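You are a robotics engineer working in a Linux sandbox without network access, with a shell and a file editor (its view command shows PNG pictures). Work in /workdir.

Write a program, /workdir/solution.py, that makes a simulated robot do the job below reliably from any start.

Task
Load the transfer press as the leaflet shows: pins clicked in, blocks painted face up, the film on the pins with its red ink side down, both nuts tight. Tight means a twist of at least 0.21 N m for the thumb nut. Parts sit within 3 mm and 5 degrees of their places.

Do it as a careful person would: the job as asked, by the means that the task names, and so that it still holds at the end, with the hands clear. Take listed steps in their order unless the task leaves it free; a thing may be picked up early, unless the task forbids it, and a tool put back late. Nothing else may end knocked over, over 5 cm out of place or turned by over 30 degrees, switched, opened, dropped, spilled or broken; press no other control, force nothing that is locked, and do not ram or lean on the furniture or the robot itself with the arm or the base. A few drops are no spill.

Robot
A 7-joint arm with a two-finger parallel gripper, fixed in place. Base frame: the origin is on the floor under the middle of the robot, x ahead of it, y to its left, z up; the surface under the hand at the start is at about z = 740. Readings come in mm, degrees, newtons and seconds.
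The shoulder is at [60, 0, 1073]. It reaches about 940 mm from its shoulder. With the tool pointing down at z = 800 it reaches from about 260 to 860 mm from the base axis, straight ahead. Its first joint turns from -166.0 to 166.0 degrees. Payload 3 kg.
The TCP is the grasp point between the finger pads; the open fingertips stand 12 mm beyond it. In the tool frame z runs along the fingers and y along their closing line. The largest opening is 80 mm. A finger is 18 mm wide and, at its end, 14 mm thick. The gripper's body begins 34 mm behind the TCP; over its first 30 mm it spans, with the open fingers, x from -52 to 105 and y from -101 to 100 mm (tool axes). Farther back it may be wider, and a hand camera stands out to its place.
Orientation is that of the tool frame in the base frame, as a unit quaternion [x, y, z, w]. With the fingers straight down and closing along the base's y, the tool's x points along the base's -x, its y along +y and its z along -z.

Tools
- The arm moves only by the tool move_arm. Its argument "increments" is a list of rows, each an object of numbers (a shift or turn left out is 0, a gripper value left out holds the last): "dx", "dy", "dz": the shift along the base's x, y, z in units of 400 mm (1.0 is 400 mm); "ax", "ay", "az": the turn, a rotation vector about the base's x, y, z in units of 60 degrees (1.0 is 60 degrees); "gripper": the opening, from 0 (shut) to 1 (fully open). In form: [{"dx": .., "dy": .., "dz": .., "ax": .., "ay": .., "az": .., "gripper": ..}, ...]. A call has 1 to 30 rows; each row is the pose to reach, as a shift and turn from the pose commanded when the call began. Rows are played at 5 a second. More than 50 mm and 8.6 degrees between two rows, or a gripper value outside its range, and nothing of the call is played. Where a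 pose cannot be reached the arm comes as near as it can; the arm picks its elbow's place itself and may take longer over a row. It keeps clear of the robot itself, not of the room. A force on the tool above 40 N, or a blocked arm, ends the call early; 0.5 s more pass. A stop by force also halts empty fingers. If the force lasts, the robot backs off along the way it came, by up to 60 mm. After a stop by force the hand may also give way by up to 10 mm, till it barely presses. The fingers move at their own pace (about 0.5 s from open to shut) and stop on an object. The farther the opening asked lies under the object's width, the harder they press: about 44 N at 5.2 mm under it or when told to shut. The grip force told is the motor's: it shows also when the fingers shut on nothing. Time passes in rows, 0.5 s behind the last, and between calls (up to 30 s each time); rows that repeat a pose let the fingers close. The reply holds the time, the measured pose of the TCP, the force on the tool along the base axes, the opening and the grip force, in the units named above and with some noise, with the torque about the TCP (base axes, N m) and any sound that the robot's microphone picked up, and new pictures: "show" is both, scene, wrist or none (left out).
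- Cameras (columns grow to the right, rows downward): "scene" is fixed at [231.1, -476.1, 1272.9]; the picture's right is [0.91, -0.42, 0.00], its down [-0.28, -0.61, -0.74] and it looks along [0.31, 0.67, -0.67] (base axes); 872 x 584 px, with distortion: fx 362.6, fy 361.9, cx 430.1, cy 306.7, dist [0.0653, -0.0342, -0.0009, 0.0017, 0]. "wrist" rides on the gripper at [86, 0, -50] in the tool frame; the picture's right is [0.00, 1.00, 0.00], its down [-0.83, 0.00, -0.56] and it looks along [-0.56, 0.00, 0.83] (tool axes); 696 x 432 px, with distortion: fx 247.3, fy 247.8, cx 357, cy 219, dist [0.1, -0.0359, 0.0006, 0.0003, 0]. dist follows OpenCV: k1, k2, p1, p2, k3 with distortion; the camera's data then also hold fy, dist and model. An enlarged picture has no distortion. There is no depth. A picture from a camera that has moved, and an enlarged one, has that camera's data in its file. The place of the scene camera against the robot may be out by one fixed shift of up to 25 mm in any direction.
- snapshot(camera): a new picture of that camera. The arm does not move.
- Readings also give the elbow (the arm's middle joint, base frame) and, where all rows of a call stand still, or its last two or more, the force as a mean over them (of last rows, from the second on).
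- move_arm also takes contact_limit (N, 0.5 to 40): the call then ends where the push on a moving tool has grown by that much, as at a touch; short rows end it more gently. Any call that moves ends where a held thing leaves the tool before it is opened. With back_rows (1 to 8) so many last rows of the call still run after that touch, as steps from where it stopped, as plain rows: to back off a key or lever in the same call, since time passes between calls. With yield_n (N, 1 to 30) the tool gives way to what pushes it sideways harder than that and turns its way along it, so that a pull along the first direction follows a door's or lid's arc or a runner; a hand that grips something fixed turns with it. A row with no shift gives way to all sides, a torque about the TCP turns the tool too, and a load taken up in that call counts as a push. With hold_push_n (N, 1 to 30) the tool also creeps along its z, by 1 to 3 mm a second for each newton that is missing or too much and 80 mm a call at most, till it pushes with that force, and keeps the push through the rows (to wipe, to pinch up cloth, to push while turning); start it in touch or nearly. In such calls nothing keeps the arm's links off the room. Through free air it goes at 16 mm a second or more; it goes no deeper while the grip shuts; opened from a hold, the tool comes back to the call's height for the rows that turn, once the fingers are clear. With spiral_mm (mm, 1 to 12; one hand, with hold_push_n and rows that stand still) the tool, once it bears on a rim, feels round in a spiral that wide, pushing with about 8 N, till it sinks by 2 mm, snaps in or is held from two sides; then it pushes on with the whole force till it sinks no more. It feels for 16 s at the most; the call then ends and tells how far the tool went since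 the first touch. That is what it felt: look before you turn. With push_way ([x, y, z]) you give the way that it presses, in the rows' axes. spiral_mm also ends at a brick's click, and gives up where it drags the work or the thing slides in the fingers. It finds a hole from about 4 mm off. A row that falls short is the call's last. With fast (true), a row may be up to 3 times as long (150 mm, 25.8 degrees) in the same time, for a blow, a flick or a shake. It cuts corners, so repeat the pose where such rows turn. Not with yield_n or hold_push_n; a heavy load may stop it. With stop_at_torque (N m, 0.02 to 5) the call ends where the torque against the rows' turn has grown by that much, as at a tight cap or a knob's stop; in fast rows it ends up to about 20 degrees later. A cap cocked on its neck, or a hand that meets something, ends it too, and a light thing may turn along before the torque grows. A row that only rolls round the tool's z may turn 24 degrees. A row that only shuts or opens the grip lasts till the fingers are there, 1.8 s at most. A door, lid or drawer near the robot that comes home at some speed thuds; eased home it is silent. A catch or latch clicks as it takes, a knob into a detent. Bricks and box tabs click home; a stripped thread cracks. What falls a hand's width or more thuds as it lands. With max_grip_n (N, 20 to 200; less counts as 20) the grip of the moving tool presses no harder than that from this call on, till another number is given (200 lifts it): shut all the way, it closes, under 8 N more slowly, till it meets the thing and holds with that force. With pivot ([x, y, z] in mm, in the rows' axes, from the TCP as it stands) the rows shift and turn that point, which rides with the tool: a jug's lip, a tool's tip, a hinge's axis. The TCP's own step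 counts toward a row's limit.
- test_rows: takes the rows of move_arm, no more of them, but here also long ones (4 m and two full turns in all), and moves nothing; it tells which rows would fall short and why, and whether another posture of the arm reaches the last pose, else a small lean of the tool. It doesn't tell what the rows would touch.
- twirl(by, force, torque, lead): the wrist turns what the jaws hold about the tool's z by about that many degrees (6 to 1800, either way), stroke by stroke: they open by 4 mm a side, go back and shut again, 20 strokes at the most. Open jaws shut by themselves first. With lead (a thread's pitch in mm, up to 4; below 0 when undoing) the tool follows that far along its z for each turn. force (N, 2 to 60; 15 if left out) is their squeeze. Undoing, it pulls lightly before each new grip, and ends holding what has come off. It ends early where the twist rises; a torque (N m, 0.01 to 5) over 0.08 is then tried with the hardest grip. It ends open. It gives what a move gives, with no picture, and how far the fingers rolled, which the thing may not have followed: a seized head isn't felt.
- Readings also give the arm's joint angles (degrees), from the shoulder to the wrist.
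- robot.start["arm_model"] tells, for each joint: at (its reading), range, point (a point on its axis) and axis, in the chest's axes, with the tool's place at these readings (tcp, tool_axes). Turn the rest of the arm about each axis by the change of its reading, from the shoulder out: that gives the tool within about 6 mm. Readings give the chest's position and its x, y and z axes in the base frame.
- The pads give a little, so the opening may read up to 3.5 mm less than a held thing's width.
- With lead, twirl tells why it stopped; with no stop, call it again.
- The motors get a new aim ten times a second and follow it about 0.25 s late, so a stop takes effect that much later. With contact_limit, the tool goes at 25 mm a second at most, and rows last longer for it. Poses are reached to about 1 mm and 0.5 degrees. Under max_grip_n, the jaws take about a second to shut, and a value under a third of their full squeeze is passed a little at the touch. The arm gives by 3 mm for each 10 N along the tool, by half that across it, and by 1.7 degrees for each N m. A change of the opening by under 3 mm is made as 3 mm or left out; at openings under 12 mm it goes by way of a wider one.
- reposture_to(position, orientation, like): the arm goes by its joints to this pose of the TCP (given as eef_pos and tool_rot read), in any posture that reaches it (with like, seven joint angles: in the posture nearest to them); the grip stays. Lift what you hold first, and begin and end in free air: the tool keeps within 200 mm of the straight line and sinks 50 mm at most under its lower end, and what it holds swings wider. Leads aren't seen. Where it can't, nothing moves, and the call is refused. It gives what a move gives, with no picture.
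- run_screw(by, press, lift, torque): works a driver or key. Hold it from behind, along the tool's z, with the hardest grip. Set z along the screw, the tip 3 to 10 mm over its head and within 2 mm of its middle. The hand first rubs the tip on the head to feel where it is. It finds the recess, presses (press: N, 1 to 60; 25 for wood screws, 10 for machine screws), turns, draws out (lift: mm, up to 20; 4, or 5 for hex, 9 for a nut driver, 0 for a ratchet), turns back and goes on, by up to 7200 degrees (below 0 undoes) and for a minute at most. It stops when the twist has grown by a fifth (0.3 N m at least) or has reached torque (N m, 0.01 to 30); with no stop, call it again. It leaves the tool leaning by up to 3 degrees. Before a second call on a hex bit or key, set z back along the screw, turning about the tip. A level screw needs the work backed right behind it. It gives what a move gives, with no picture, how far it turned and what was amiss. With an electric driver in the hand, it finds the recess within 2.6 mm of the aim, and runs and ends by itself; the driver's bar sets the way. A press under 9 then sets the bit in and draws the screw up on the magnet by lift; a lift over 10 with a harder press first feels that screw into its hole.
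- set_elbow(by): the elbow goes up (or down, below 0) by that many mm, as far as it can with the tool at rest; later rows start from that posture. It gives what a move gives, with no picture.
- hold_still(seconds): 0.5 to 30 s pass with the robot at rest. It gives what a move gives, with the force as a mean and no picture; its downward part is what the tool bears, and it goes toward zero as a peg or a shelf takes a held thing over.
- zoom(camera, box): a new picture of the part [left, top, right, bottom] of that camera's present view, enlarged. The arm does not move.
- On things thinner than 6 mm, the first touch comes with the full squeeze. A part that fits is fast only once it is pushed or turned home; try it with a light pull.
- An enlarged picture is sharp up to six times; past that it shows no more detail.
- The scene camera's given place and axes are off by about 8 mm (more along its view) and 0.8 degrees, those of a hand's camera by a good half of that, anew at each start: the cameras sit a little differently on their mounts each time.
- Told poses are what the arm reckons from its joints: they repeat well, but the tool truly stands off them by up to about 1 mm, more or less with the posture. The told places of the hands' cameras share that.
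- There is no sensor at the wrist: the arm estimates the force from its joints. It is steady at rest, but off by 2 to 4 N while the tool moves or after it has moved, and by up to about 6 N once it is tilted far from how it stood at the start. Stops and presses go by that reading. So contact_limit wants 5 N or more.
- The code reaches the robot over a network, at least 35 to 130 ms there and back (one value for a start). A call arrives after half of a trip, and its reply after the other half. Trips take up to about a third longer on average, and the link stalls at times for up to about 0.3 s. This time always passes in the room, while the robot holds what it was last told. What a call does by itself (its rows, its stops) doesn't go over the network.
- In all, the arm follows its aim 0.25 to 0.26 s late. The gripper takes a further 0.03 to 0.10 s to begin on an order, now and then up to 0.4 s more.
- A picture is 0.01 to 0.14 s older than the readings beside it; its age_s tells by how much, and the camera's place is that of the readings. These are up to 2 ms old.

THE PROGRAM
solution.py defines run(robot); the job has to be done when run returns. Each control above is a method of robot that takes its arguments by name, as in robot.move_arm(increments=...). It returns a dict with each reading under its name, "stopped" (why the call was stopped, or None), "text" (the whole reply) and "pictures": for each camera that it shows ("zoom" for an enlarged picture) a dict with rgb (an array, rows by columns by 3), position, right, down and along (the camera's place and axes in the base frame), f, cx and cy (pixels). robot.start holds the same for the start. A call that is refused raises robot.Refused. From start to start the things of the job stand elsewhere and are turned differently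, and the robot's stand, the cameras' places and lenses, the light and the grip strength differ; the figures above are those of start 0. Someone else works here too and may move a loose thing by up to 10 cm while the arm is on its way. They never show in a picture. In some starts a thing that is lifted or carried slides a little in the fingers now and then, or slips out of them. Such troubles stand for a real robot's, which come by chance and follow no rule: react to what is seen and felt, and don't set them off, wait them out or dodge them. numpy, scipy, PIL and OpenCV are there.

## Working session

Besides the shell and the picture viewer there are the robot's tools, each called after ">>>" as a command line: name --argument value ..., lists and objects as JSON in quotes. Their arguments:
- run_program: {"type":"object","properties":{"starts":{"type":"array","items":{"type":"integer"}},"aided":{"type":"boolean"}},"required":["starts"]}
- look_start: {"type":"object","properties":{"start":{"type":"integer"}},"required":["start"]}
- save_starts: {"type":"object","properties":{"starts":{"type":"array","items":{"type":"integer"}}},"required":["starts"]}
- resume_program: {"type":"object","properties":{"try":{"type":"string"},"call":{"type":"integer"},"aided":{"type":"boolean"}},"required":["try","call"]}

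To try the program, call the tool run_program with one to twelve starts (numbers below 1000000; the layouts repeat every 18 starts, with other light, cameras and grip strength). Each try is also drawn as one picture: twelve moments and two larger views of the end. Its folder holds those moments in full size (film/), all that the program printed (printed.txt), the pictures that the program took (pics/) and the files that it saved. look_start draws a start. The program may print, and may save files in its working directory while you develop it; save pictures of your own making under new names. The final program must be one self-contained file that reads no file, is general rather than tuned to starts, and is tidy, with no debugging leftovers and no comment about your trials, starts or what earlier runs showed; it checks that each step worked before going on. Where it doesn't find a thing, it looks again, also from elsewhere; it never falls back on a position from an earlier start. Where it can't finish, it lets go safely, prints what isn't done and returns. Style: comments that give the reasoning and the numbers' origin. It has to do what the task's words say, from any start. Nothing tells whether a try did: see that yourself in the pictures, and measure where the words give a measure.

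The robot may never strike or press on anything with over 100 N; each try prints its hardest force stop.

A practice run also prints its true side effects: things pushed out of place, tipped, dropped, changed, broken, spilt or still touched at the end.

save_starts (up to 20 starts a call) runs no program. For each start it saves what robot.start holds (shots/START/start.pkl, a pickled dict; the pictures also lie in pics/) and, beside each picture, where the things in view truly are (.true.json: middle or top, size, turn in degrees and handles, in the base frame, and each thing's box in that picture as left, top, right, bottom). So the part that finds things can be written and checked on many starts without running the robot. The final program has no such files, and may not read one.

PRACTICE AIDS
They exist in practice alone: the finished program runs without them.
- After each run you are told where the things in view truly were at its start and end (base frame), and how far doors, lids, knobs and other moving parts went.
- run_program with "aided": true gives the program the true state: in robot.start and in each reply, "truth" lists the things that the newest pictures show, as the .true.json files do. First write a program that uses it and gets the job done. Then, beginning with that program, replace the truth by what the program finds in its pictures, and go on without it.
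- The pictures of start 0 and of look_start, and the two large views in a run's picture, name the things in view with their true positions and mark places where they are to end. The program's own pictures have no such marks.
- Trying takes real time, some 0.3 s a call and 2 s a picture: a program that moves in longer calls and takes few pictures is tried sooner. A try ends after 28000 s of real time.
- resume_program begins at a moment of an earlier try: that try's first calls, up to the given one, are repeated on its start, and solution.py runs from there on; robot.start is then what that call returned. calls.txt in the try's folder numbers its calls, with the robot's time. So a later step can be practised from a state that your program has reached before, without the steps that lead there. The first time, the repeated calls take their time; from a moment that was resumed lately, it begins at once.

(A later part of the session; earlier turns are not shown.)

>>> run_program --starts '[97,98,99,100,101,102]'

```text
start 97: the program ran to its end; ended at 2492 s after 1513 calls; force stops 0; side effects: none; picture: runs/044_start97/film.png
truly, at the start (base frame, mm): white painting block middle [585.0, 256.0, 749.0], turned -179.0 degrees; yellow painting block middle [490.0, 298.0, 749.0], turned 30.0 degrees; blue painting block middle [421.0, 433.0, 749.0], turned 121.0 degrees; pressure collar middle [471.0, 727.0, 745.0], turned 37.0 degrees; pressure collar middle [283.0, 562.0, 761.0], turned 42.0 degrees; mounted film middle [391.0, 662.0, 823.0], turned -45.0 degrees; press platen middle [794.0, 292.0, 761.0], turned 42.0 degrees; register pin middle [409.0, 787.0, 747.0], turned 120.0 degrees; thumb nut middle [545.0, 347.0, 748.0],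 turned -156.0 degrees; register pin middle [475.0, 387.0, 747.0], turned 5.0 degrees; thumb nut middle [172.0, 600.0, 748.0], turned -48.0 degrees; fittings board middle [310.0, 547.0, 748.0], turned -53.0 degrees
truly, at the end (base frame, mm): pressure collar middle [638.0, 372.0, 823.0], turned 150.0 degrees; pressure collar middle [473.0, 544.0, 823.0], turned -109.0 degrees; mounted film middle [553.0, 456.0, 799.0], turned -46.0 degrees; press platen middle [555.0, 459.0, 821.0], turned -46.0 degrees; register pin middle [630.0, 461.0, 788.0], turned -125.0 degrees; thumb nut middle [638.0, 373.0, 836.0], turned 0.0 degrees; register pin middle [561.0, 533.0, 788.0], turned -167.0 degrees; thumb nut middle [474.0, 545.0, 836.0], turned 128.0 degrees; transfer press middle [564.0, 466.0, 789.0], turned -46.0 degrees; leaflet middle [688.0, 589.0, 873.0], turned -45.0 degrees; brown mailer left inner wall middle [807.0, 137.0, 741.0], turned to -0.0 degrees (shut 90.0, open 0.0); brown mailer left wall top middle [829.0, 115.0, 741.0], turned to -0.0 degrees (shut 90.0, open 0.0); brown mailer left outer wall middle [852.0, 92.0, 741.0], turned to -0.0 degrees (shut 90.0, open 0.0); fittings board middle [310.0, 547.0, 748.0], turned -53.0 degrees; brown mailer left back ear middle [915.0, 141.0, 741.0], turned to 0.0 degrees (shut 90.0, open 0.0)
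truly, parts that move: brown mailer left inner wall turns from 90 (shut) to 0 (open) degrees: -0 at the start, -0 to -0 on the way, -0 at the end; brown mailer left wall top turns from 90 (shut) to 0 (open) degrees: -0 at the start, -0 to -0 on the way, -0 at the end; brown mailer left outer wall turns from 90 (shut) to 0 (open) degrees: -0 at the start, -0 to -0 on the way, -0 at the end; brown mailer left back ear turns from 90 (shut) to 0 (open) degrees: 0 at the start, 0 to 0 on the way, 0 at the end; brown mailer left front ear turns from 90 (shut) to 0 (open) degrees: -0 at the start, -0 to -0 on the way, -0 at the end; brown mailer left lid wing turns from 90 (shut) to 0 (open) degrees: 0 at the start, 0 to 0 on the way, 0 at the end
The press is loaded.
The first nut bore a twist of 0.36 N m, so it is tight.
The second nut bore a twist of 0.30 N m, so it is tight.

start 98: the program ran to its end; ended at 2174 s after 1462 calls; force stops 0; side effects: none; picture: runs/044_start98/film.png
truly, at the start (base frame, mm): white painting block middle [318.0, 384.0, 749.0], turned -157.0 degrees; yellow painting block middle [482.0, 396.0, 749.0], turned 171.0 degrees; blue painting block middle [222.0, 377.0, 749.0], turned -178.0 degrees; pressure collar middle [-44.0, 443.0, 745.0], turned -71.0 degrees; pressure collar middle [181.0, 403.0, 745.0], turned 87.0 degrees; mounted film middle [48.0, 553.0, 823.0], turned 0.0 degrees; press platen middle [626.0, 637.0, 761.0], turned 78.0 degrees; register pin middle [190.0, 449.0, 747.0], turned -44.0 degrees; thumb nut middle [59.0, 377.0, 764.0], turned -74.0 degrees; register pin middle [51.0, 324.0, 747.0], turned 31.0 degrees; thumb nut middle [270.0, 352.0, 748.0], turned -144.0 degrees;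 film holder middle [48.0, 550.0, 756.0], turned 0.0 degrees; fittings board middle [70.0, 423.0, 748.0], turned 0.0 degrees; leaflet middle [320.0, 702.0, 873.0], turned 0.0 degrees; transfer press middle [320.0, 534.0, 789.0], turned 0.0 degrees
truly, at the end (base frame, mm): pressure collar middle [199.0, 522.0, 823.0], turned 137.0 degrees; pressure collar middle [437.0, 516.0, 823.0], turned -114.0 degrees; mounted film middle [318.0, 515.0, 799.0], turned -1.0 degrees; press platen middle [317.0, 519.0, 821.0], turned -2.0 degrees; register pin middle [269.0, 575.0, 788.0], turned -104.0 degrees; thumb nut middle [198.0, 522.0, 836.0], turned 164.0 degrees; register pin middle [369.0, 573.0, 788.0], turned -75.0 degrees; thumb nut middle [436.0, 516.0, 836.0], turned 114.0 degrees; transfer press middle [318.0, 530.0, 789.0], turned -1.0 degrees; leaflet middle [320.0, 702.0, 873.0], turned 0.0 degrees; brown mailer left inner wall middle [724.0, 468.0, 741.0], turned to -0.0 degrees (shut 90.0, open 0.0); brown mailer left wall top middle [755.0, 468.0, 741.0], turned to -0.0 degrees (shut 90.0, open 0.0); brown mailer left outer wall middle [787.0, 468.0, 741.0], turned to -0.0 degrees (shut 90.0, open 0.0)
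truly, parts that move: brown mailer left inner wall turns from 90 (shut) to 0 (open) degrees: -0 at the start, -0 to -0 on the way, -0 at the end; brown mailer left wall top turns from 90 (shut) to 0 (open) degrees: -0 at the start, -0 to -0 on the way, -0 at the end; brown mailer left outer wall turns from 90 (shut) to 0 (open) degrees: -0 at the start, -0 to -0 on the way, -0 at the end; brown mailer left back ear turns from 90 (shut) to 0 (open) degrees: 0 at the start, 0 to 0 on the way, 0 at the end; brown mailer left lid wing turns from 90 (shut) to 0 (open) degrees: 0 at the start, 0 to 0 on the way, 0 at the end; brown mailer left front ear turns from 90 (shut) to 0 (open) degrees: -0 at the start, -0 to -0 on the way, -0 at the end
The press is loaded.
The first nut bore a twist of 0.29 N m, so it is tight.
The second nut bore a twist of 0.31 N m, so it is tight.

start 99: the program ran to its end; ended at 2810 s after 1260 calls; force stops 0; side effects: none; picture: runs/044_start99/film.png
truly, at the start (base frame, mm): white painting block middle [360.0, 366.0, 749.0], turned -52.0 degrees; yellow painting block middle [439.0, 294.0, 749.0], turned 67.0 degrees; blue painting block middle [281.0, 412.0, 749.0], turned -40.0 degrees; pressure collar middle [195.0, 459.0, 752.0], turned -131.0 degrees; pressure collar middle [103.0, 519.0, 745.0], turned -100.0 degrees; mounted film middle [242.0, 673.0, 823.0], turned -42.0 degrees; press platen middle [626.0, 242.0, 761.0], turned 35.0 degrees; register pin middle [76.0, 560.0, 747.0], turned -60.0 degrees; thumb nut middle [272.0, 750.0, 748.0], turned -2.0 degrees; register pin middle [76.0, 641.0, 747.0], turned 87.0 degrees; thumb nut middle [232.0, 413.0, 748.0], turned -175.0 degrees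; fittings board middle [172.0, 568.0, 748.0], turned -45.0 degrees; transfer press middle [427.0, 470.0, 789.0], turned -45.0 degrees; film holder middle [240.0, 671.0, 756.0], turned -42.0 degrees
truly, at the end (base frame, mm): white painting block middle [360.0, 366.0, 749.0], turned -52.0 degrees; yellow painting block middle [439.0, 294.0, 749.0], turned 67.0 degrees; blue painting block middle [281.0, 412.0, 749.0], turned -40.0 degrees; pressure collar middle [195.0, 459.0, 752.0], turned -131.0 degrees; pressure collar middle [446.0, 213.0, 745.0], turned 146.0 degrees; mounted film middle [242.0, 673.0, 823.0], turned -42.0 degrees; press platen middle [626.0, 242.0, 761.0], turned 35.0 degrees; register pin middle [423.0, 536.0, 788.0], turned -132.0 degrees; thumb nut middle [272.0, 750.0, 748.0], turned -2.0 degrees; register pin middle [426.0, 449.0, 788.0], turned -136.0 degrees; thumb nut middle [232.0, 413.0, 748.0], turned -175.0 degrees; transfer press middle [427.0, 470.0, 789.0], turned -45.0 degrees; brown mailer left inner wall middle [665.0, 137.0, 741.0], turned to -0.0 degrees (shut 90.0, open 0.0); brown mailer left wall top middle [688.0, 115.0, 741.0], turned to -0.0 degrees (shut 90.0, open 0.0); leaflet middle [546.0, 588.0, 873.0], turned -45.0 degrees; brown mailer left front ear middle [662.0, 29.0, 741.0], turned to -0.0 degrees (shut 90.0, open 0.0)
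truly, parts that move: brown mailer left inner wall turns from 90 (shut) to 0 (open) degrees: -0 at the start, -0 to -0 on the way, -0 at the end; brown mailer left wall top turns from 90 (shut) to 0 (open) degrees: -0 at the start, -0 to -0 on the way, -0 at the end; brown mailer left outer wall turns from 90 (shut) to 0 (open) degrees: -0 at the start, -0 to -0 on the way, -0 at the end; brown mailer left back ear turns from 90 (shut) to 0 (open) degrees: 0 at the start, 0 to 0 on the way, 0 at the end; brown mailer left lid wing turns from 90 (shut) to 0 (open) degrees: 0 at the start, 0 to 0 on the way, 0 at the end; brown mailer left front ear turns from 90 (shut) to 0 (open) degrees: -0 at the start, -0 to -0 on the way, -0 at the end
Trouble with the second pin: a move ended early (stopped in row 1: the held thing left the tool; the commanded pose is now the measured one).
Trouble with the second pin: a move ended early (stopped in row 22: the held thing left the tool; the commanded pose is now the measured one).
Trouble with the second pin: the second pin is nowhere in sight.
Trouble with the second pin: the second pin is nowhere in sight.
Trouble with the second pin: the second pin is nowhere in sight.
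Stopped: the second pin is nowhere in sight. Not done: load the second pin, load the white block, load the yellow block, load the blue block, load the film, load the platen, load the first collar, load the second collar, load the first nut, load the second nut, run down the first nut, run down the second nut, tighten the first nut, tighten the second nut.

start 100: the program ran to its end; ended at 1844 s after 1174 calls; force stops 0; side effects: none; picture: runs/044_start100/film.png
truly, at the start (base frame, mm): white painting block middle [516.0, 199.0, 749.0], turned -51.0 degrees; yellow painting block middle [626.0, 104.0, 749.0], turned -107.0 degrees; blue painting block middle [439.0, 281.0, 749.0], turned 51.0 degrees; pressure collar middle [308.0, 491.0, 745.0], turned 169.0 degrees; pressure collar middle [460.0, 577.0, 745.0], turned 122.0 degrees; mounted film middle [424.0, 488.0, 823.0], turned -40.0 degrees; press platen middle [805.0, 56.0, 761.0], turned 43.0 degrees; register pin middle [487.0, 135.0, 747.0], turned 75.0 degrees; thumb nut middle [313.0, 326.0, 752.0], turned 25.0 degrees; register pin middle [399.0, 216.0, 747.0], turned -26.0 degrees; thumb nut middle [566.0, 167.0, 748.0], turned -171.0 degrees
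truly, at the end (base frame, mm): pressure collar middle [509.0, 370.0, 822.0], turned 2.0 degrees; pressure collar middle [673.0, 198.0, 823.0], turned -34.0 degrees; mounted film middle [587.0, 281.0, 799.0], turned -46.0 degrees; press platen middle [591.0, 284.0, 821.0], turned -46.0 degrees; register pin middle [666.0, 286.0, 788.0], turned -127.0 degrees; thumb nut middle [509.0, 370.0, 835.0], turned -28.0 degrees; register pin middle [597.0, 359.0, 788.0], turned -115.0 degrees; thumb nut middle [674.0, 198.0, 836.0], turned 91.0 degrees; transfer press middle [599.0, 292.0, 789.0], turned -46.0 degrees; leaflet middle [722.0, 411.0, 873.0], turned -45.0 degrees; brown mailer left inner wall middle [842.0, -40.0, 741.0], turned to -0.0 degrees (shut 90.0, open 0.0); brown mailer left wall top middle [865.0, -62.0, 741.0], turned to -0.0 degrees (shut 90.0, open 0.0); brown mailer left outer wall middle [887.0, -85.0, 741.0], turned to -0.0 degrees (shut 90.0, open 0.0); brown mailer left back ear middle [950.0, -36.0, 741.0], turned to 0.0 degrees (shut 90.0, open 0.0)
truly, parts that move: brown mailer left inner wall turns from 90 (shut) to 0 (open) degrees: -0 at the start, -0 to -0 on the way, -0 at the end; brown mailer left wall top turns from 90 (shut) to 0 (open) degrees: -0 at the start, -0 to -0 on the way, -0 at the end; brown mailer left outer wall turns from 90 (shut) to 0 (open) degrees: -0 at the start, -0 to -0 on the way, -0 at the end; brown mailer left back ear turns from 90 (shut) to 0 (open) degrees: 0 at the start, 0 to 0 on the way, 0 at the end; brown mailer left lid wing turns from 90 (shut) to 0 (open) degrees: 0 at the start, 0 to 0 on the way, 0 at the end; brown mailer left front ear turns from 90 (shut) to 0 (open) degrees: -0 at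 the start, -0 to -0 on the way, -0 at the end
The press is loaded.
The first nut bore a twist of 0.39 N m, so it is tight.
The second nut bore a twist of 0.51 N m, so it is tight.

start 101: the program ran to its end; ended at 2074 s after 1290 calls; force stops 1, the hardest at 40 N; side effects: none; picture: runs/044_start101/film.png
truly, at the start (base frame, mm): white painting block middle [532.0, 33.0, 749.0], turned -43.0 degrees; yellow painting block middle [571.0, -57.0, 749.0], turned 108.0 degrees; blue painting block middle [423.0, 136.0, 749.0], turned -46.0 degrees; pressure collar middle [445.0, 183.0, 745.0], turned 32.0 degrees; pressure collar middle [350.0, 144.0, 745.0], turned 51.0 degrees; mounted film middle [384.0, 387.0, 823.0], turned -44.0 degrees; press platen middle [728.0, -75.0, 761.0], turned -133.0 degrees; register pin middle [465.0, 73.0, 747.0], turned 121.0 degrees; thumb nut middle [239.0, 371.0, 748.0], turned 115.0 degrees; register pin middle [397.0, 225.0, 747.0], turned 150.0 degrees; thumb nut middle [546.0, -20.0, 748.0], turned -156.0 degrees
truly, at the end (base frame, mm): pressure collar middle [635.0, 92.0, 823.0], turned -71.0 degrees; pressure collar middle [473.0, 265.0, 822.0], turned 103.0 degrees; mounted film middle [550.0, 174.0, 799.0], turned -47.0 degrees; press platen middle [553.0, 178.0, 821.0], turned 133.0 degrees; register pin middle [628.0, 180.0, 788.0], turned -120.0 degrees; thumb nut middle [472.0, 265.0, 835.0], turned 151.0 degrees; register pin middle [560.0, 253.0, 788.0], turned -134.0 degrees; thumb nut middle [635.0, 92.0, 836.0], turned -123.0 degrees; transfer press middle [562.0, 186.0, 789.0], turned -47.0 degrees; leaflet middle [687.0, 305.0, 873.0], turned -45.0 degrees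; brown mailer left inner wall middle [807.0, -146.0, 741.0], turned to -0.0 degrees (shut 90.0, open 0.0); brown mailer left wall top middle [829.0, -168.0, 741.0], turned to -0.0 degrees (shut 90.0, open 0.0); brown mailer left outer wall middle [852.0, -191.0, 741.0], turned to -0.0 degrees (shut 90.0, open 0.0)
truly, parts that move: brown mailer left inner wall turns from 90 (shut) to 0 (open) degrees: -0 at the start, -0 to -0 on the way, -0 at the end; brown mailer left wall top turns from 90 (shut) to 0 (open) degrees: -0 at the start, -0 to -0 on the way, -0 at the end; brown mailer left outer wall turns from 90 (shut) to 0 (open) degrees: -0 at the start, -0 to -0 on the way, -0 at the end; brown mailer left back ear turns from 90 (shut) to 0 (open) degrees: 0 at the start, 0 to 0 on the way, 0 at the end; brown mailer left lid wing turns from 90 (shut) to 0 (open) degrees: 0 at the start, 0 to 0 on the way, 0 at the end; brown mailer left front ear turns from 90 (shut) to 0 (open) degrees: -0 at the start, -0 to -0 on the way, -0 at the end
The press is loaded.
The first nut bore a twist of 0.40 N m, so it is tight.
The second nut bore a twist of 0.66 N m, so it is tight.

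start 102: the program ran to its end; ended at 2111 s after 1375 calls; force stops 0; side effects: none; picture: runs/044_start102/film.png
truly, at the start (base frame, mm): white painting block middle [464.0, 75.0, 749.0], turned 121.0 degrees; yellow painting block middle [542.0, 13.0, 749.0], turned 37.0 degrees; blue painting block middle [403.0, 177.0, 749.0], turned 111.0 degrees; pressure collar middle [254.0, 226.0, 745.0], turned -36.0 degrees; pressure collar middle [323.0, 291.0, 761.0], turned -156.0 degrees; mounted film middle [387.0, 378.0, 823.0], turned -42.0 degrees; press platen middle [808.0, -5.0, 761.0], turned 42.0 degrees; register pin middle [511.0, 508.0, 747.0], turned 12.0 degrees; thumb nut middle [396.0, 69.0, 748.0], turned 25.0 degrees; register pin middle [417.0, 497.0, 747.0], turned -179.0 degrees; thumb nut middle [238.0, 342.0, 752.0], turned 131.0 degrees; transfer press middle [569.0, 187.0, 789.0], turned -45.0 degrees
truly, at the end (base frame, mm): pressure collar middle [637.0, 92.0, 823.0], turned -143.0 degrees; pressure collar middle [472.0, 264.0, 822.0], turned 67.0 degrees; mounted film middle [551.0, 174.0, 799.0], turned -46.0 degrees; press platen middle [554.0, 178.0, 821.0], turned -47.0 degrees; register pin middle [629.0, 180.0, 788.0], turned 5.0 degrees; thumb nut middle [637.0, 92.0, 836.0], turned -172.0 degrees; register pin middle [560.0, 252.0, 788.0], turned -144.0 degrees; thumb nut middle [473.0, 264.0, 835.0], turned 160.0 degrees; transfer press middle [563.0, 186.0, 789.0], turned -46.0 degrees; leaflet middle [687.0, 305.0, 873.0], turned -45.0 degrees; brown mailer left inner wall middle [807.0, -146.0, 741.0], turned to -0.0 degrees (shut 90.0, open 0.0); brown mailer left wall top middle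 [829.0, -168.0, 741.0], turned to -0.0 degrees (shut 90.0, open 0.0); brown mailer left outer wall middle [852.0, -191.0, 741.0], turned to -0.0 degrees (shut 90.0, open 0.0); brown mailer left back ear middle [915.0, -142.0, 741.0], turned to 0.0 degrees (shut 90.0, open 0.0)
truly, parts that move: brown mailer left inner wall turns from 90 (shut) to 0 (open) degrees: -0 at the start, -0 to -0 on the way, -0 at the end; brown mailer left wall top turns from 90 (shut) to 0 (open) degrees: -0 at the start, -0 to -0 on the way, -0 at the end; brown mailer left outer wall turns from 90 (shut) to 0 (open) degrees: -0 at the start, -0 to -0 on the way, -0 at the end; brown mailer left back ear turns from 90 (shut) to 0 (open) degrees: 0 at the start, 0 to 0 on the way, 0 at the end; brown mailer left lid wing turns from 90 (shut) to 0 (open) degrees: 0 at the start, 0 to 0 on the way, 0 at the end; brown mailer left front ear turns from 90 (shut) to 0 (open) degrees: -0 at the start, -0 to -0 on the way, -0 at the end
Trouble with the second nut: a pose is out of reach.
The press is loaded.
The first nut bore a twist of 0.33 N m, so it is tight.
The second nut bore a twist of 0.41 N m, so it is tight.
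```

```bash
cd /workdir; ls runs | tail -10; wc -l src/*.py; cat dev/final.sh; cat dev/log.sh; cat dev/sum.sh
```

```text
040_start96
041_start95
042_start88
043_start94
044_start100
044_start101
044_start102
044_start97
044_start98
044_start99
    12 src/00_head.py
   216 src/10_geometry.py
   273 src/20_vision.py
    95 src/30_models.py
   191 src/40_arm.py
    67 src/50_bench.py
   216 src/55_parts.py
   234 src/60_cell.py
   294 src/65_finder.py
   123 src/70_grips.py
   371 src/80_handling.py
   396 src/90_job.py
  2488 total
#!/bin/bash
cd /workdir; cat src/*.py | grep -vE '^\s+(dbg|keep|show)\(' > ${1:-solution.py}; python3 -m py_compile ${1:-solution.py}; rm -rf __pycache__
grep -nE '\b(dbg|show|keep|rel|sname)\(' ${1:-solution.py}; python3 -m pyflakes ${1:-solution.py} 2>&1 | head; wc -l ${1:-solution.py}
#!/bin/bash
# log.sh run-prefix [from-pattern]
for d in /workdir/runs/$1*; do echo "== $d"; grep -v '^   pic' $d/dbg.txt | sed -n "/${2:-.}/,\$p" | sed 's/stopped in row/row/; s/: the force on the tool changed by as much//; s/ | \[\]//; s/  */ /g' | cut -c1-${3:-220}; done
#!/bin/bash
# sum.sh run-prefix [width]: the story of each drop
for d in /workdir/runs/$1*; do echo "== $d"; grep -E '^(DROP|LOST|TROUBLE|FAILED|DONE|STOP|HUB|stroke|Traceback|.*Error|CHECK )' $d/dbg.txt | sed 's/  */ /g; s/a move ended early/early/; s/^TROUBLE [a-z]* [a-z]* /T /' | cut -c1-${2:-130} | awk '/^DONE/{printf "%s ", $0; next}{print}'; echo; done
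```

```bash
cd /workdir; cut -c1-220 runs/044_start99/dbg.txt | tail -80; ls runs/044_start99
```

```text
inspect 1 0.13 ('PIN', array([-315.6 ,  -81.93,   22.9 , -176.31,   -1.  ,   -0.06,    0.  ]))
   pic 128
elbow [  41.7   27.9   31.3  133.8  -21.     5.7 -196.5]
inspect 2 0.11 ('PIN', array([-297.48,  -67.4 ,   22.9 , -102.18,   -0.21,   -0.98,    0.  ]))
   pic 129
lump [-104.41 -184.6    23.9 ] 0 None
inspect 1 0 None
   pic 130
inspect 2 0 None
   pic 131
lump [-312.37   98.25   23.9 ] 0 None
inspect 1 0 None
   pic 132
inspect 2 0 None
   pic 133
lump [-131.36   56.7     8.  ] 0 None
inspect 1 0 None
   pic 134
inspect 2 0 None
   pic 135
lump [-312.87   97.66    8.  ] 0 None
inspect 1 0 None
   pic 136
inspect 2 0 None
   pic 137
lump [-134.7  -46.8    8. ] 0 None
inspect 1 0.35 ('PIN', array([-125.97,  -50.9 ,   47.  ,  179.92,   -1.  ,    0.  ,    0.  ]))
   pic 138
inspect 2 0.21 ('PIN', array([-129.66,  -29.8 ,   47.  ,   53.05,    0.6 ,    0.8 ,    0.  ]))
   pic 139
lump [ 24.48 -17.2   48.  ] 0.43 PIN
inspect 1 0.64 ('PIN', array([ 13.21, -14.62,  47.01, 176.1 ,  -1.  ,   0.07,   0.  ]))
   pic 140
inspect 2 0.33 ('PIN', array([ 31.39, -28.91,  46.98,  85.76,   0.07,   1.  ,   0.  ]))
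   pic 141
lump [323.05 104.27  26.  ] 0.29 PIN
inspect 1 0.34 ('PIN', array([319.11, 108.45,  24.5 ,  -7.9 ,   0.99,  -0.14,   0.  ]))
   pic 142
elbow [ 29.3  61.7 -23.4  59.1  41.4  73.6  55.3]
inspect 2 0.27 ('PIN', array([321.39, 108.33,  24.48,  -9.05,   0.99,  -0.16,   0.  ]))
   pic 143
lump [323.09 104.37  25.5 ] 0.29 PIN
lump [ 280.08 -145.38   26.  ] 0.16 PIN
inspect 1 0.22 ('PIN', array([ 266.71, -142.46,   24.5 ,  -10.03,    0.98,   -0.17,    0.  ]))
   pic 144
inspect 2 0.22 ('PIN', array([ 266.64, -142.41,   24.5 ,  -10.71,    0.98,   -0.19,    0.  ]))
   pic 145
lump [ 280.09 -145.49   25.5 ] 0.15 PIN
tints []
lump [-370.4    34.91    8.  ] 0.36 PIN
inspect 1 0.35 ('PIN', array([-361.01,   20.41,   17.  ,    2.74,    1.  ,    0.05,    0.  ]))
   pic 146
inspect 2 0.24 ('PIN', array([-350.38,   35.95,   16.98,   -0.74,    1.  ,   -0.01,    0.  ]))
   pic 147
lump [-207.52  220.24    8.  ] 0.34 PIN
elbow [  67.7   61.6   25.9   47.8  -21.6   79.2 -157.9]
inspect 1 0.25 ('PIN', array([-217.85,  218.02,    7.  ,   89.97,    0.  ,    1.  ,    0.  ]))
   pic 148
inspect 2 0.23 ('PIN', array([-205.25,  240.44,   11.99,   89.87,    0.  ,    1.  ,    0.  ]))
   pic 149
lump [50.43 48.3  48.  ] 0 None
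inspect 1 0 None
   pic 150
inspect 2 0.24 ('PIN', array([55.12, 32.92, 46.92, -0.4 ,  1.  , -0.01,  0.  ]))
   pic 151
elbow [ 58.5   8.1  32.4 125.4 -32.6  47.7 -82.1]
elbow [  37.8   43.2   39.4   84.4  -18.5   44.7 -208.9]
elbow [  39.7  -21.3   25.3  158.7  -13.    28.1 -119.6]
tints []
lump [-213.1   100.75    8.  ] 0 None
inspect 1 0 None
   pic 152
inspect 2 0 None
   pic 153
lump [ 184.71 -160.87   18.  ] 0 None
inspect 1 0 None
   pic 154
inspect 2 0 None
   pic 155
TROUBLE second pin the second pin is nowhere in sight
calls.txt
dbg.txt
film
film.png
h00.jpg
h01.jpg
h02.jpg
h03.jpg
h04.jpg
h05.jpg
h06.jpg
h07.jpg
h08.jpg
h09.jpg
h10.jpg
h100.jpg
h101.jpg
h102.jpg
h103.jpg
h104.jpg
h105.jpg
h106.jpg
h107.jpg
h108.jpg
h109.jpg
h11.jpg
h110.jpg
h111.jpg
h112.jpg
h113.jpg
h114.jpg
h115.jpg
h116.jpg
h117.jpg
h118.jpg
h119.jpg
h12.jpg
h120.jpg
h121.jpg
h122.jpg
h123.jpg
h124.jpg
h125.jpg
h126.jpg
h127.jpg
h128.jpg
h129.jpg
h13.jpg
h130.jpg
h131.jpg
h132.jpg
h133.jpg
h134.jpg
h135.jpg
h136.jpg
h137.jpg
h138.jpg
h139.jpg
h14.jpg
h140.jpg
h141.jpg
h142.jpg
h143.jpg
h144.jpg
h145.jpg
h146.jpg
h147.jpg
h148.jpg
h149.jpg
h15.jpg
h150.jpg
h151.jpg
h152.jpg
h153.jpg
h154.jpg
h155.jpg
h16.jpg
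h17.jpg
h18.jpg
h19.jpg
h20.jpg
h21.jpg
h22.jpg
h23.jpg
h24.jpg
h25.jpg
h26.jpg
h27.jpg
h28.jpg
h29.jpg
h30.jpg
h31.jpg
h32.jpg
h33.jpg
h34.jpg
h35.jpg
h36.jpg
h37.jpg
h38.jpg
h39.jpg
h40.jpg
h41.jpg
h42.jpg
h43.jpg
h44.jpg
h45.jpg
h46.jpg
h47.jpg
h48.jpg
h49.jpg
h50.jpg
h51.jpg
h52.jpg
h53.jpg
h54.jpg
h55.jpg
h56.jpg
h57.jpg
h58.jpg
h59.jpg
h60.jpg
h61.jpg
h62.jpg
h63.jpg
h64.jpg
h65.jpg
h66.jpg
h67.jpg
h68.jpg
h69.jpg
h70.jpg
h71.jpg
h72.jpg
h73.jpg
h74.jpg
h75.jpg
h76.jpg
h77.jpg
h78.jpg
h79.jpg
h80.jpg
h81.jpg
h82.jpg
h83.jpg
h84.jpg
h85.jpg
h86.jpg
h87.jpg
h88.jpg
h89.jpg
h90.jpg
h91.jpg
h92.jpg
h93.jpg
h94.jpg
h95.jpg
h96.jpg
h97.jpg
h98.jpg
h99.jpg
pics
printed.txt
solution.py
state_load_firstpin.pkl
state_survey.pkl
station_0.pkl
station_1.pkl
station_10.pkl
station_11.pkl
station_12.pkl
station_2.pkl
station_3.pkl
station_4.pkl
station_5.pkl
station_6.pkl
station_7.pkl
station_8.pkl
station_9.pkl
```

```bash
cd /workdir; cut -c1-220 runs/044_start99/dbg.txt | grep -n -E 'LOST|TROUBLE|CHECK|DONE' ; cut -c1-220 runs/044_start99/dbg.txt | sed -n '/DONE first/,$p' | head -130
```

```text
40:CHECK platen:? board:? holder:? film:? yellow block:? white block:? blue block:? first nut:? first collar:? second collar:? second nut:? first pin:? second pin:? missing []
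41:CHECKPOINT survey call 93
137:DONE load first pin real 604
138:CHECKPOINT load_firstpin call 275
155:TROUBLE second pin a move ended early (stopped in row 1: the held thing left the tool; the commanded pose is now the measured one)
156:LOST second pin [-369.84 -126.32   39.75  -41.62    0.67   -0.74    0.  ]
193:TROUBLE second pin a move ended early (stopped in row 22: the held thing left the tool; the commanded pose is now the measured one)
194:LOST second pin [ 34.63 -15.03  85.6  108.52  -0.08   0.06   1.  ]
318:TROUBLE second pin the second pin is nowhere in sight
442:TROUBLE second pin the second pin is nowhere in sight
569:TROUBLE second pin the second pin is nowhere in sight
```

```bash
cd /workdir; cat src/65_finder.py
```

```text
# ---------------------------------------------------------------------------------------------
# Looking the bench over, and finding again what has been moved or has slipped from the hand.
# ---------------------------------------------------------------------------------------------

PARTS = {"first pin": PIN, "second pin": PIN, "white block": BLOCK, "yellow block": BLOCK, "blue block": BLOCK,
         "film": FILM, "platen": PLATEN, "first collar": COLLAR, "second collar": COLLAR,
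         "first nut": NUT, "second nut": NUT}
THINGS = {**PARTS, "board": BOARD, "holder": HOLDER}
# Patches that cover the bench round the press: middle, half sizes, and a heading of the camera
# that keeps the hand off the wall and the leaflet.
ZONES = [(-265, -115, 145, 110, 0), (-305, 135, 100, 130, 90), (-10, -135, 150, 90, 0),
         (230, -120, 150, 105, 0), (305, 90, 110, 170, 60)]
BENCH_MIDDLE, BENCH_HALF = (0, 20), (400, 235)
SURE, LIKELY = 0.78, 0.55                    # support of a thing seen beyond doubt, and of one seen well enough
STRIKING = 0.012                             # the least density of edges that a part in plain sight has


class Lost(Trouble):
    """A part is not where it was seen, or no longer in the hand."""


def credible(sighting):
    """A shiny pin mirrors the bench, so that much of its outline fades."""
    return sighting.support > (0.45 if sighting.shape is PIN else LIKELY)


def corners(shape, at, margin):
    points = apply(at, shape.edges[:, :3])
    return np.vstack([points + margin * way for way in (X, -X, Y, -Y, Z, -Z)])


def floors_in(known, frame, half):
    grid = itertools.product(range(-half[0], half[0], 20), range(-half[1], half[1], 20), [0])
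    return sorted({floor for point in apply(frame, list(grid)) for floor in floors_near(known, point, 0)})


class Finder(Cell):
    def __init__(self, robot):
        super().__init__(robot)
        self.placed = set()
        self.stations = {}                   # views that can be taken again, to see what is new
        self.hints = {}                      # likely poses of each lost thing; the first is where it was lost

    def overview(self, *offsets):
        views = []
        for (x, y, *half, yaw), offset in itertools.product(ZONES, offsets):
            with contextlib.suppress(Trouble):
                views.append(self.look(self.bench @ shift(x, y, 8), half, 310, self.facing + yaw + offset))
                self.stations[x, y, offset] = views[-1]
        return views

    def survey(self):
        """Find everything on the bench; what two views of each zone leave out is sought from more sides."""
        views, tried = [], []
        for offsets in ((0, 60), (-60,), (150,)):
            views += self.overview(*offsets)
            self.find_furniture(views)
            if "unseen" not in self.things:
                self.find_blocks(views)
                self.find_small(views, tried)
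            if all(name in self.things for name in PARTS):
                return
        if "unseen" in self.things:
            raise Trouble("the film is nowhere in sight")

    def note_press(self):
        """Keep views of the press and of the gap behind it, where things may come to fall."""
        self.stations["press"] = self.review()
        with contextlib.suppress(Trouble):
            self.stations["gap"] = self.look(self.press @ shift(0, 85, 10), (170, 30), 250, self.facing + 180, 0,
                                             self.obstacles())

    def loaded_press(self):
        """The press with the parts that sit in it, as one shape: they hide most of its own edges."""
        parts = [(PRESS, np.eye(4))] + [(shape, inv(self.press) @ at) for name, (shape, at) in self.things.items()
                                        if name in self.placed]
        return Shape([solid for shape, at in parts for solid in shape.solids.moved(at)],
                     [np.c_[apply(at, edges[:, :3]), edges[:, 3:] @ at[:3, :3].T]
                      for shape, at in parts for edges in [shape.edges]], PRESS.flanks, PRESS.spacing)

    def review(self, yaw=0):
        """Look at the press from above, and follow it if it has shifted. Returns the picture."""
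        view = self.look(self.press @ shift(0, -15, BED + 18), (150, 95), 250, self.facing + yaw)
        shape, settings = self.loaded_press(), ((2, 2, 0.3, 0, 0, 0.7), 2, self.covers(without=self.placed))
        guesses = [at for _, at in search([view], shape, [self.press @ turn(Z, a / 2) for a in range(-6, 7)], 8, 0.5)]
        seen, score = best_fit([view], shape, [self.press, *guesses], *settings)
        if score < 0.45:
            wide = self.arm.snapshot()
            guesses = [at for _, at in search([wide], shape, [self.press @ turn(Z, a) for a in range(-30, 31, 2)], 110, 1.5)]
            seen, score = best_fit([wide, view], shape, guesses, *settings)
        dbg("review", score, untwist(inv(self.press) @ seen)[[0, 1, 2, 5]])
        # One picture is good to about half a mm.
        if score > 0.45 and np.linalg.norm(patch(seen, 135, 59) - patch(self.press, 135, 59), axis=1).max() > 0.7:
            self.follow_press(levelled(seen))
        return view

    def follow_press(self, press):
        moved, self.press = press @ inv(self.press), press
        self.things.update({name: (shape, moved @ at) for name, (shape, at) in self.things.items() if name in self.placed})

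    def sight_large(self, views, shape, count=1):
        known = self.obstacles(without=["unseen"])
        tiles = [apply(self.bench, (x, y, 0)) for x in (-300, -100, 100, 300) for y in (-120, 20, 160)]
        found = []
        for sighting in find_large(views, shape, tiles, 100, known, count + 2):
            if sighting.support > LIKELY and fits_in(shape, sighting.at, known):
                found.append(sighting.at)
                known += shape.solids.moved(sighting.at)
        return found

    def find_furniture(self, views):
        for name in ("platen", "board", "holder"):
            for at in [] if name in self.things else self.sight_large(views, THINGS[name])[:1]:
                self.things[name] = (THINGS[name], at)
        if "holder" in self.things and "film" not in self.things:
            self.find_film()

    def find_film(self):
        """Whether the film stands in the holder's slot, holes down. From above, the holder's ends are unclear."""
        holder = self.things["holder"][1]
        if holder[:3, 1] @ self.bench[:3, 1] < 0:
            holder = holder @ turn(Z, 180)
        known = self.obstacles(without=["unseen", "holder", "film"])
        for slant, yaw in ((45, 0), (35, 30), (35, -30)):
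            self.travel(self.lookout(apply(holder, (0, 0, 60)), 270, heading(holder[:3, 1]) + yaw, slant), 80)
            view = self.arm.zoom(np.vstack([patch(holder @ IN_SLOT, 135, 85), patch(holder, 135, 40)]))
            guesses = [holder @ shift(x) @ IN_SLOT for x in range(-32, 33, 8)]
            film, score = best_fit([view], FILM, guesses, (5, 5, 0.5, 3, 3, 2), 5, known + HOLDER.solids.moved(holder))
            dbg("film", score, rel(self, film)); keep(view, [(FILM, film)])
            if score > LIKELY:
                guesses = [holder @ shift((inv(holder) @ film)[0, 3] + x) for x in (-6, 0, 6)]
                holder, score = best_fit([view], HOLDER, guesses, (3, 2, 0, 0, 0, 1), 3, known + FILM.solids.moved(film))
                dbg("holder", score, rel(self, holder))
                self.things.update(film=(FILM, green_up([view], film)), holder=(HOLDER, holder))
                self.things.pop("unseen", None)
                return True
        return False

    def find_blocks(self, views):
        """The blocks are told apart by their order in blueness, in the view where glare pales each one least."""
        def blueness(at):
            top = patch(at, 14, 24, 9)
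            return max((tint(view, top)[1] for view in best_views(views, top, self.obstacles(), 4)), key=abs, default=0)

        missing = [name for name in ("yellow block", "white block", "blue block") if name not in self.things]
        found = self.sight_large(views, BLOCK, len(missing))[:len(missing)] if missing else []
        dbg("tints", [blueness(at) for at in found])
        if len(found) == len(missing):
            self.things.update((name, (BLOCK, at)) for name, at in zip(missing, sorted(found, key=blueness)))

    def paint_up(self, name):
        """A block's edges are the same both ways up, so it is looked at from two sides for its paint."""
        at, known, faces = self.things[name][1], self.obstacles(without=[name]), []
        for yaw in heading(at[:3, 2]) + np.array([0, 180]):
            view = self.look(at, (45, 45), 150, yaw, 35, near(known, at[:3, 3], 200))
            sight = side_in_sight(view, at)
            blue = tint(view, patch(at, 14, 24, 9 * np.sign(sight)))[1]
            dbg("face", sight, blue); keep(view, [(BLOCK, at)])
            # Bare wood reads -0.9 to -0.45; white and blue over -0.3, and yellow under -1.2 but in glare.
            faces.append((abs(sight) > 0.25, -1.05 - blue if name == "yellow block" else blue + 0.37, sight))
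        _, paint, sight = max(faces)
        self.things[name] = (BLOCK, at if paint * sight > 0 else at @ turn(Y, 180))

    def find_small(self, views, tried):
        """Find the pins, collars and nuts that are missing. `tried` gathers the places that have had a closer look."""
        def missing():
            return {PARTS[name] for name in PARTS if name not in self.things} & set(SMALL)

        def fresh(place):
            return all(np.linalg.norm(place - other) > 12 for other in tried)

        frame = self.bench @ shift(*BENCH_MIDDLE)
        # First what is plain to see; with that masked out, what needs a closer look; then on top of other things.
        for closer, highest in ((False, 16), (True, 16), (True, 85)):
            known, shapes, hints = self.obstacles(), missing() - (set() if closer else {PIN}), []
            floors = [floor for floor in floors_in(known, frame, BENCH_HALF) if floor <= BENCH_Z + highest]
            floors = floors if highest > 16 else {floors[0], floors[-1]}
            for density, place in lumps(views, frame, BENCH_HALF, floors, known)[:8] if shapes else ():
                seeing = best_views(views, patch(shift(*place), 15), known, 1)
                if density > STRIKING and fresh(place) and seeing:
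                    hints.append((identify(seeing, place, 15, shapes, known), place))
            for seen, place in sorted(hints, key=lambda hint: -hint[0].support):
                dbg("lump", apply(inv(self.bench), place), seen.support, seen.shape and sname(seen.shape))
                if seen.support < SURE:
                    if not (closer and missing() and fresh(place)):
                        continue
                    tried.append(place)
                    seen = self.inspect(seen.at[:3, 3] if seen.support > 0.45 else place, 15, missing(), self.obstacles())[0]
                if seen.shape in missing() and credible(seen) and not clashes(*seen[1:], self.obstacles()):
                    self.things[next(name for name in PARTS if PARTS[name] is seen.shape and name not in self.things)] = seen[1:]
                    tried.append(seen.at[:3, 3])

    def inspect(self, place, reach, shapes, known):
        """Look at a place from close by, and from more sides while it is not clear what lies there
        in one of its usual ways. Returns the Sighting and the views."""
        size = max(np.ptp(shape.edges[:, :3]) for shape in shapes) / 2 + reach + 8
        views, seen = [], Sighting(0, None, None)
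        for yaw, slant in ((0, 0), (100, 25), (-100, 25)):
            try:
                views.append(self.look(shift(*place), (size, size), 100 + 1.2 * size, self.facing + yaw, slant,
                                       near(known, place, 200)))
            except Trouble:
                continue
            seen = identify(views, place, reach, shapes, known)
            dbg("inspect", len(views), seen.support, seen.shape and (sname(seen.shape), rel(self, seen.at)))
            keep(views[-1], [seen[1:]] if seen.shape else [])
            # A pin's shadow has the pin's outline; only a second view shows which of them is raised.
            if seen.support > SURE or len(views) > 1 and not 0.35 < seen.support < 0.65:
                break
        return seen, views

    def make_out(self, name, guess, reach):
        """Whether a thing is at or near a guessed pose, however it lies. If so, its pose is noted."""
        shape, known = THINGS[name], self.obstacles(without=[name, "film" if name == "holder" else name])
        seen, views = self.inspect(guess[:3, 3], reach, {shape}, known)
        if name in PARTS and seen.support < 0.7 and len(views) > 1:
            fallen = identify_fallen(views, guess, reach, shape, known)
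            dbg("fallen", fallen.support, fallen.shape and rel(self, fallen.at)); keep(views[-1], [fallen[1:]] if fallen.shape else [])
            # With all its freedom, such a fit always gains a little.
            seen = fallen if fallen.support > max(seen.support + 0.1, LIKELY) else seen
        if credible(seen):
            self.things[name] = (shape, green_up(views, seen.at) if shape is FILM else seen.at)
        return credible(seen)

    def novelties(self, key, shape):
        """Take a station's view again. Returns the places of what is new in it, as (density, place)."""
        before, known = self.stations[key], self.obstacles()
        frame, half = before.subject
        self.travel(before.tool, 80)
        view = self.arm.zoom(patch(frame, *half))
        view.before = before
        if key in ("press", "gap"):
            found = [(density, landing(view, place, known))
                     for density, place in lumps([view], frame, half, [frame[2, 3] - 8], None, shape.radius)]
        else:
            floors = [floor for floor in floors_in(known, frame, half) if floor < BENCH_Z + BED]
            found = lumps([view], frame, half, floors, known, shape.radius)
        dbg("novel", str(key), *[(round(float(d), 3), apply(inv(self.bench), p).round().tolist()) for d, p in found[:3]])
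        return found[:3]

    def leads(self, name):
        """Guesses at a lost thing's pose, the likeliest first: its hints, then what is new on the bench."""
        lost_at, *hints = self.hints.get(name, [self.bench])
        yield from hints
        faint = []
        for key in sorted(self.stations, key=lambda key: distance(self.stations[key].subject[0], lost_at)):
            with contextlib.suppress(Trouble):
                found = self.novelties(key, THINGS[name])
                yield from (shift(*place) for density, place in found if density > STRIKING)
                faint += found
        yield from (shift(*place) for _, place in sorted(faint, key=lambda f: -f[0])[:8])

    def locate(self, name):
        """Search for a thing that is missing; in the end, look the whole bench over afresh."""
        reach, tried = np.clip(THINGS[name].radius, 15, 70), []
        if name == "film":
            self.examine("holder")
            if self.find_film():
                return
        for guess in self.leads(name):
            if all(distance(guess, other) > 0.6 * reach for other in tried):
                tried.append(guess)
                if self.make_out(name, guess, reach):
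                    return
        self.survey()
        if name not in self.things:
            raise Trouble(f"the {name} is nowhere in sight")

    def examine(self, name):
        """Note a thing's pose from a fresh, close look."""
        if name in self.things:
            at = self.things[name][1]
            if not (self.find_film() if name == "film" and abs(tilt(at) - 90) < 10 else self.make_out(name, at, 12)):
                del self.things[name]
                self.hints[name] = [at]
        if name not in self.things:
            self.locate(name)
        if THINGS[name] is BLOCK and name in self.hints:
            self.paint_up(name)

    def confirm(self, name):
        """A part's pose as seen from the hand that hovers over it, unless it is hidden from there."""
        shape, at = self.things[name]
        view, known = self.arm.zoom(corners(shape, at, 6)), self.obstacles(without=[name])
        if len(visible_edges(view, shape, at, known)) <= 0.3 * len(visible_edges(view, shape, at, Solids())):
            return at
        guesses = [shift(x, y) @ at for x, y in ((0, 0), (1.5, 0), (-1.5, 0), (0, 1.5), (0, -1.5))]
        seen, score = best_fit([view], shape, guesses, (1.5, 1.5, 0.3, 0, 0, 2), 1.5, known)
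        dbg("confirm", name, score, untwist(seen @ inv(at))[5], (seen - at)[:3, 3]); keep(view, [(shape, seen)])
        if score < 0.35:
            raise Lost(f"the {name} is no longer where it was")
        return at if shape is FILM else seen
```

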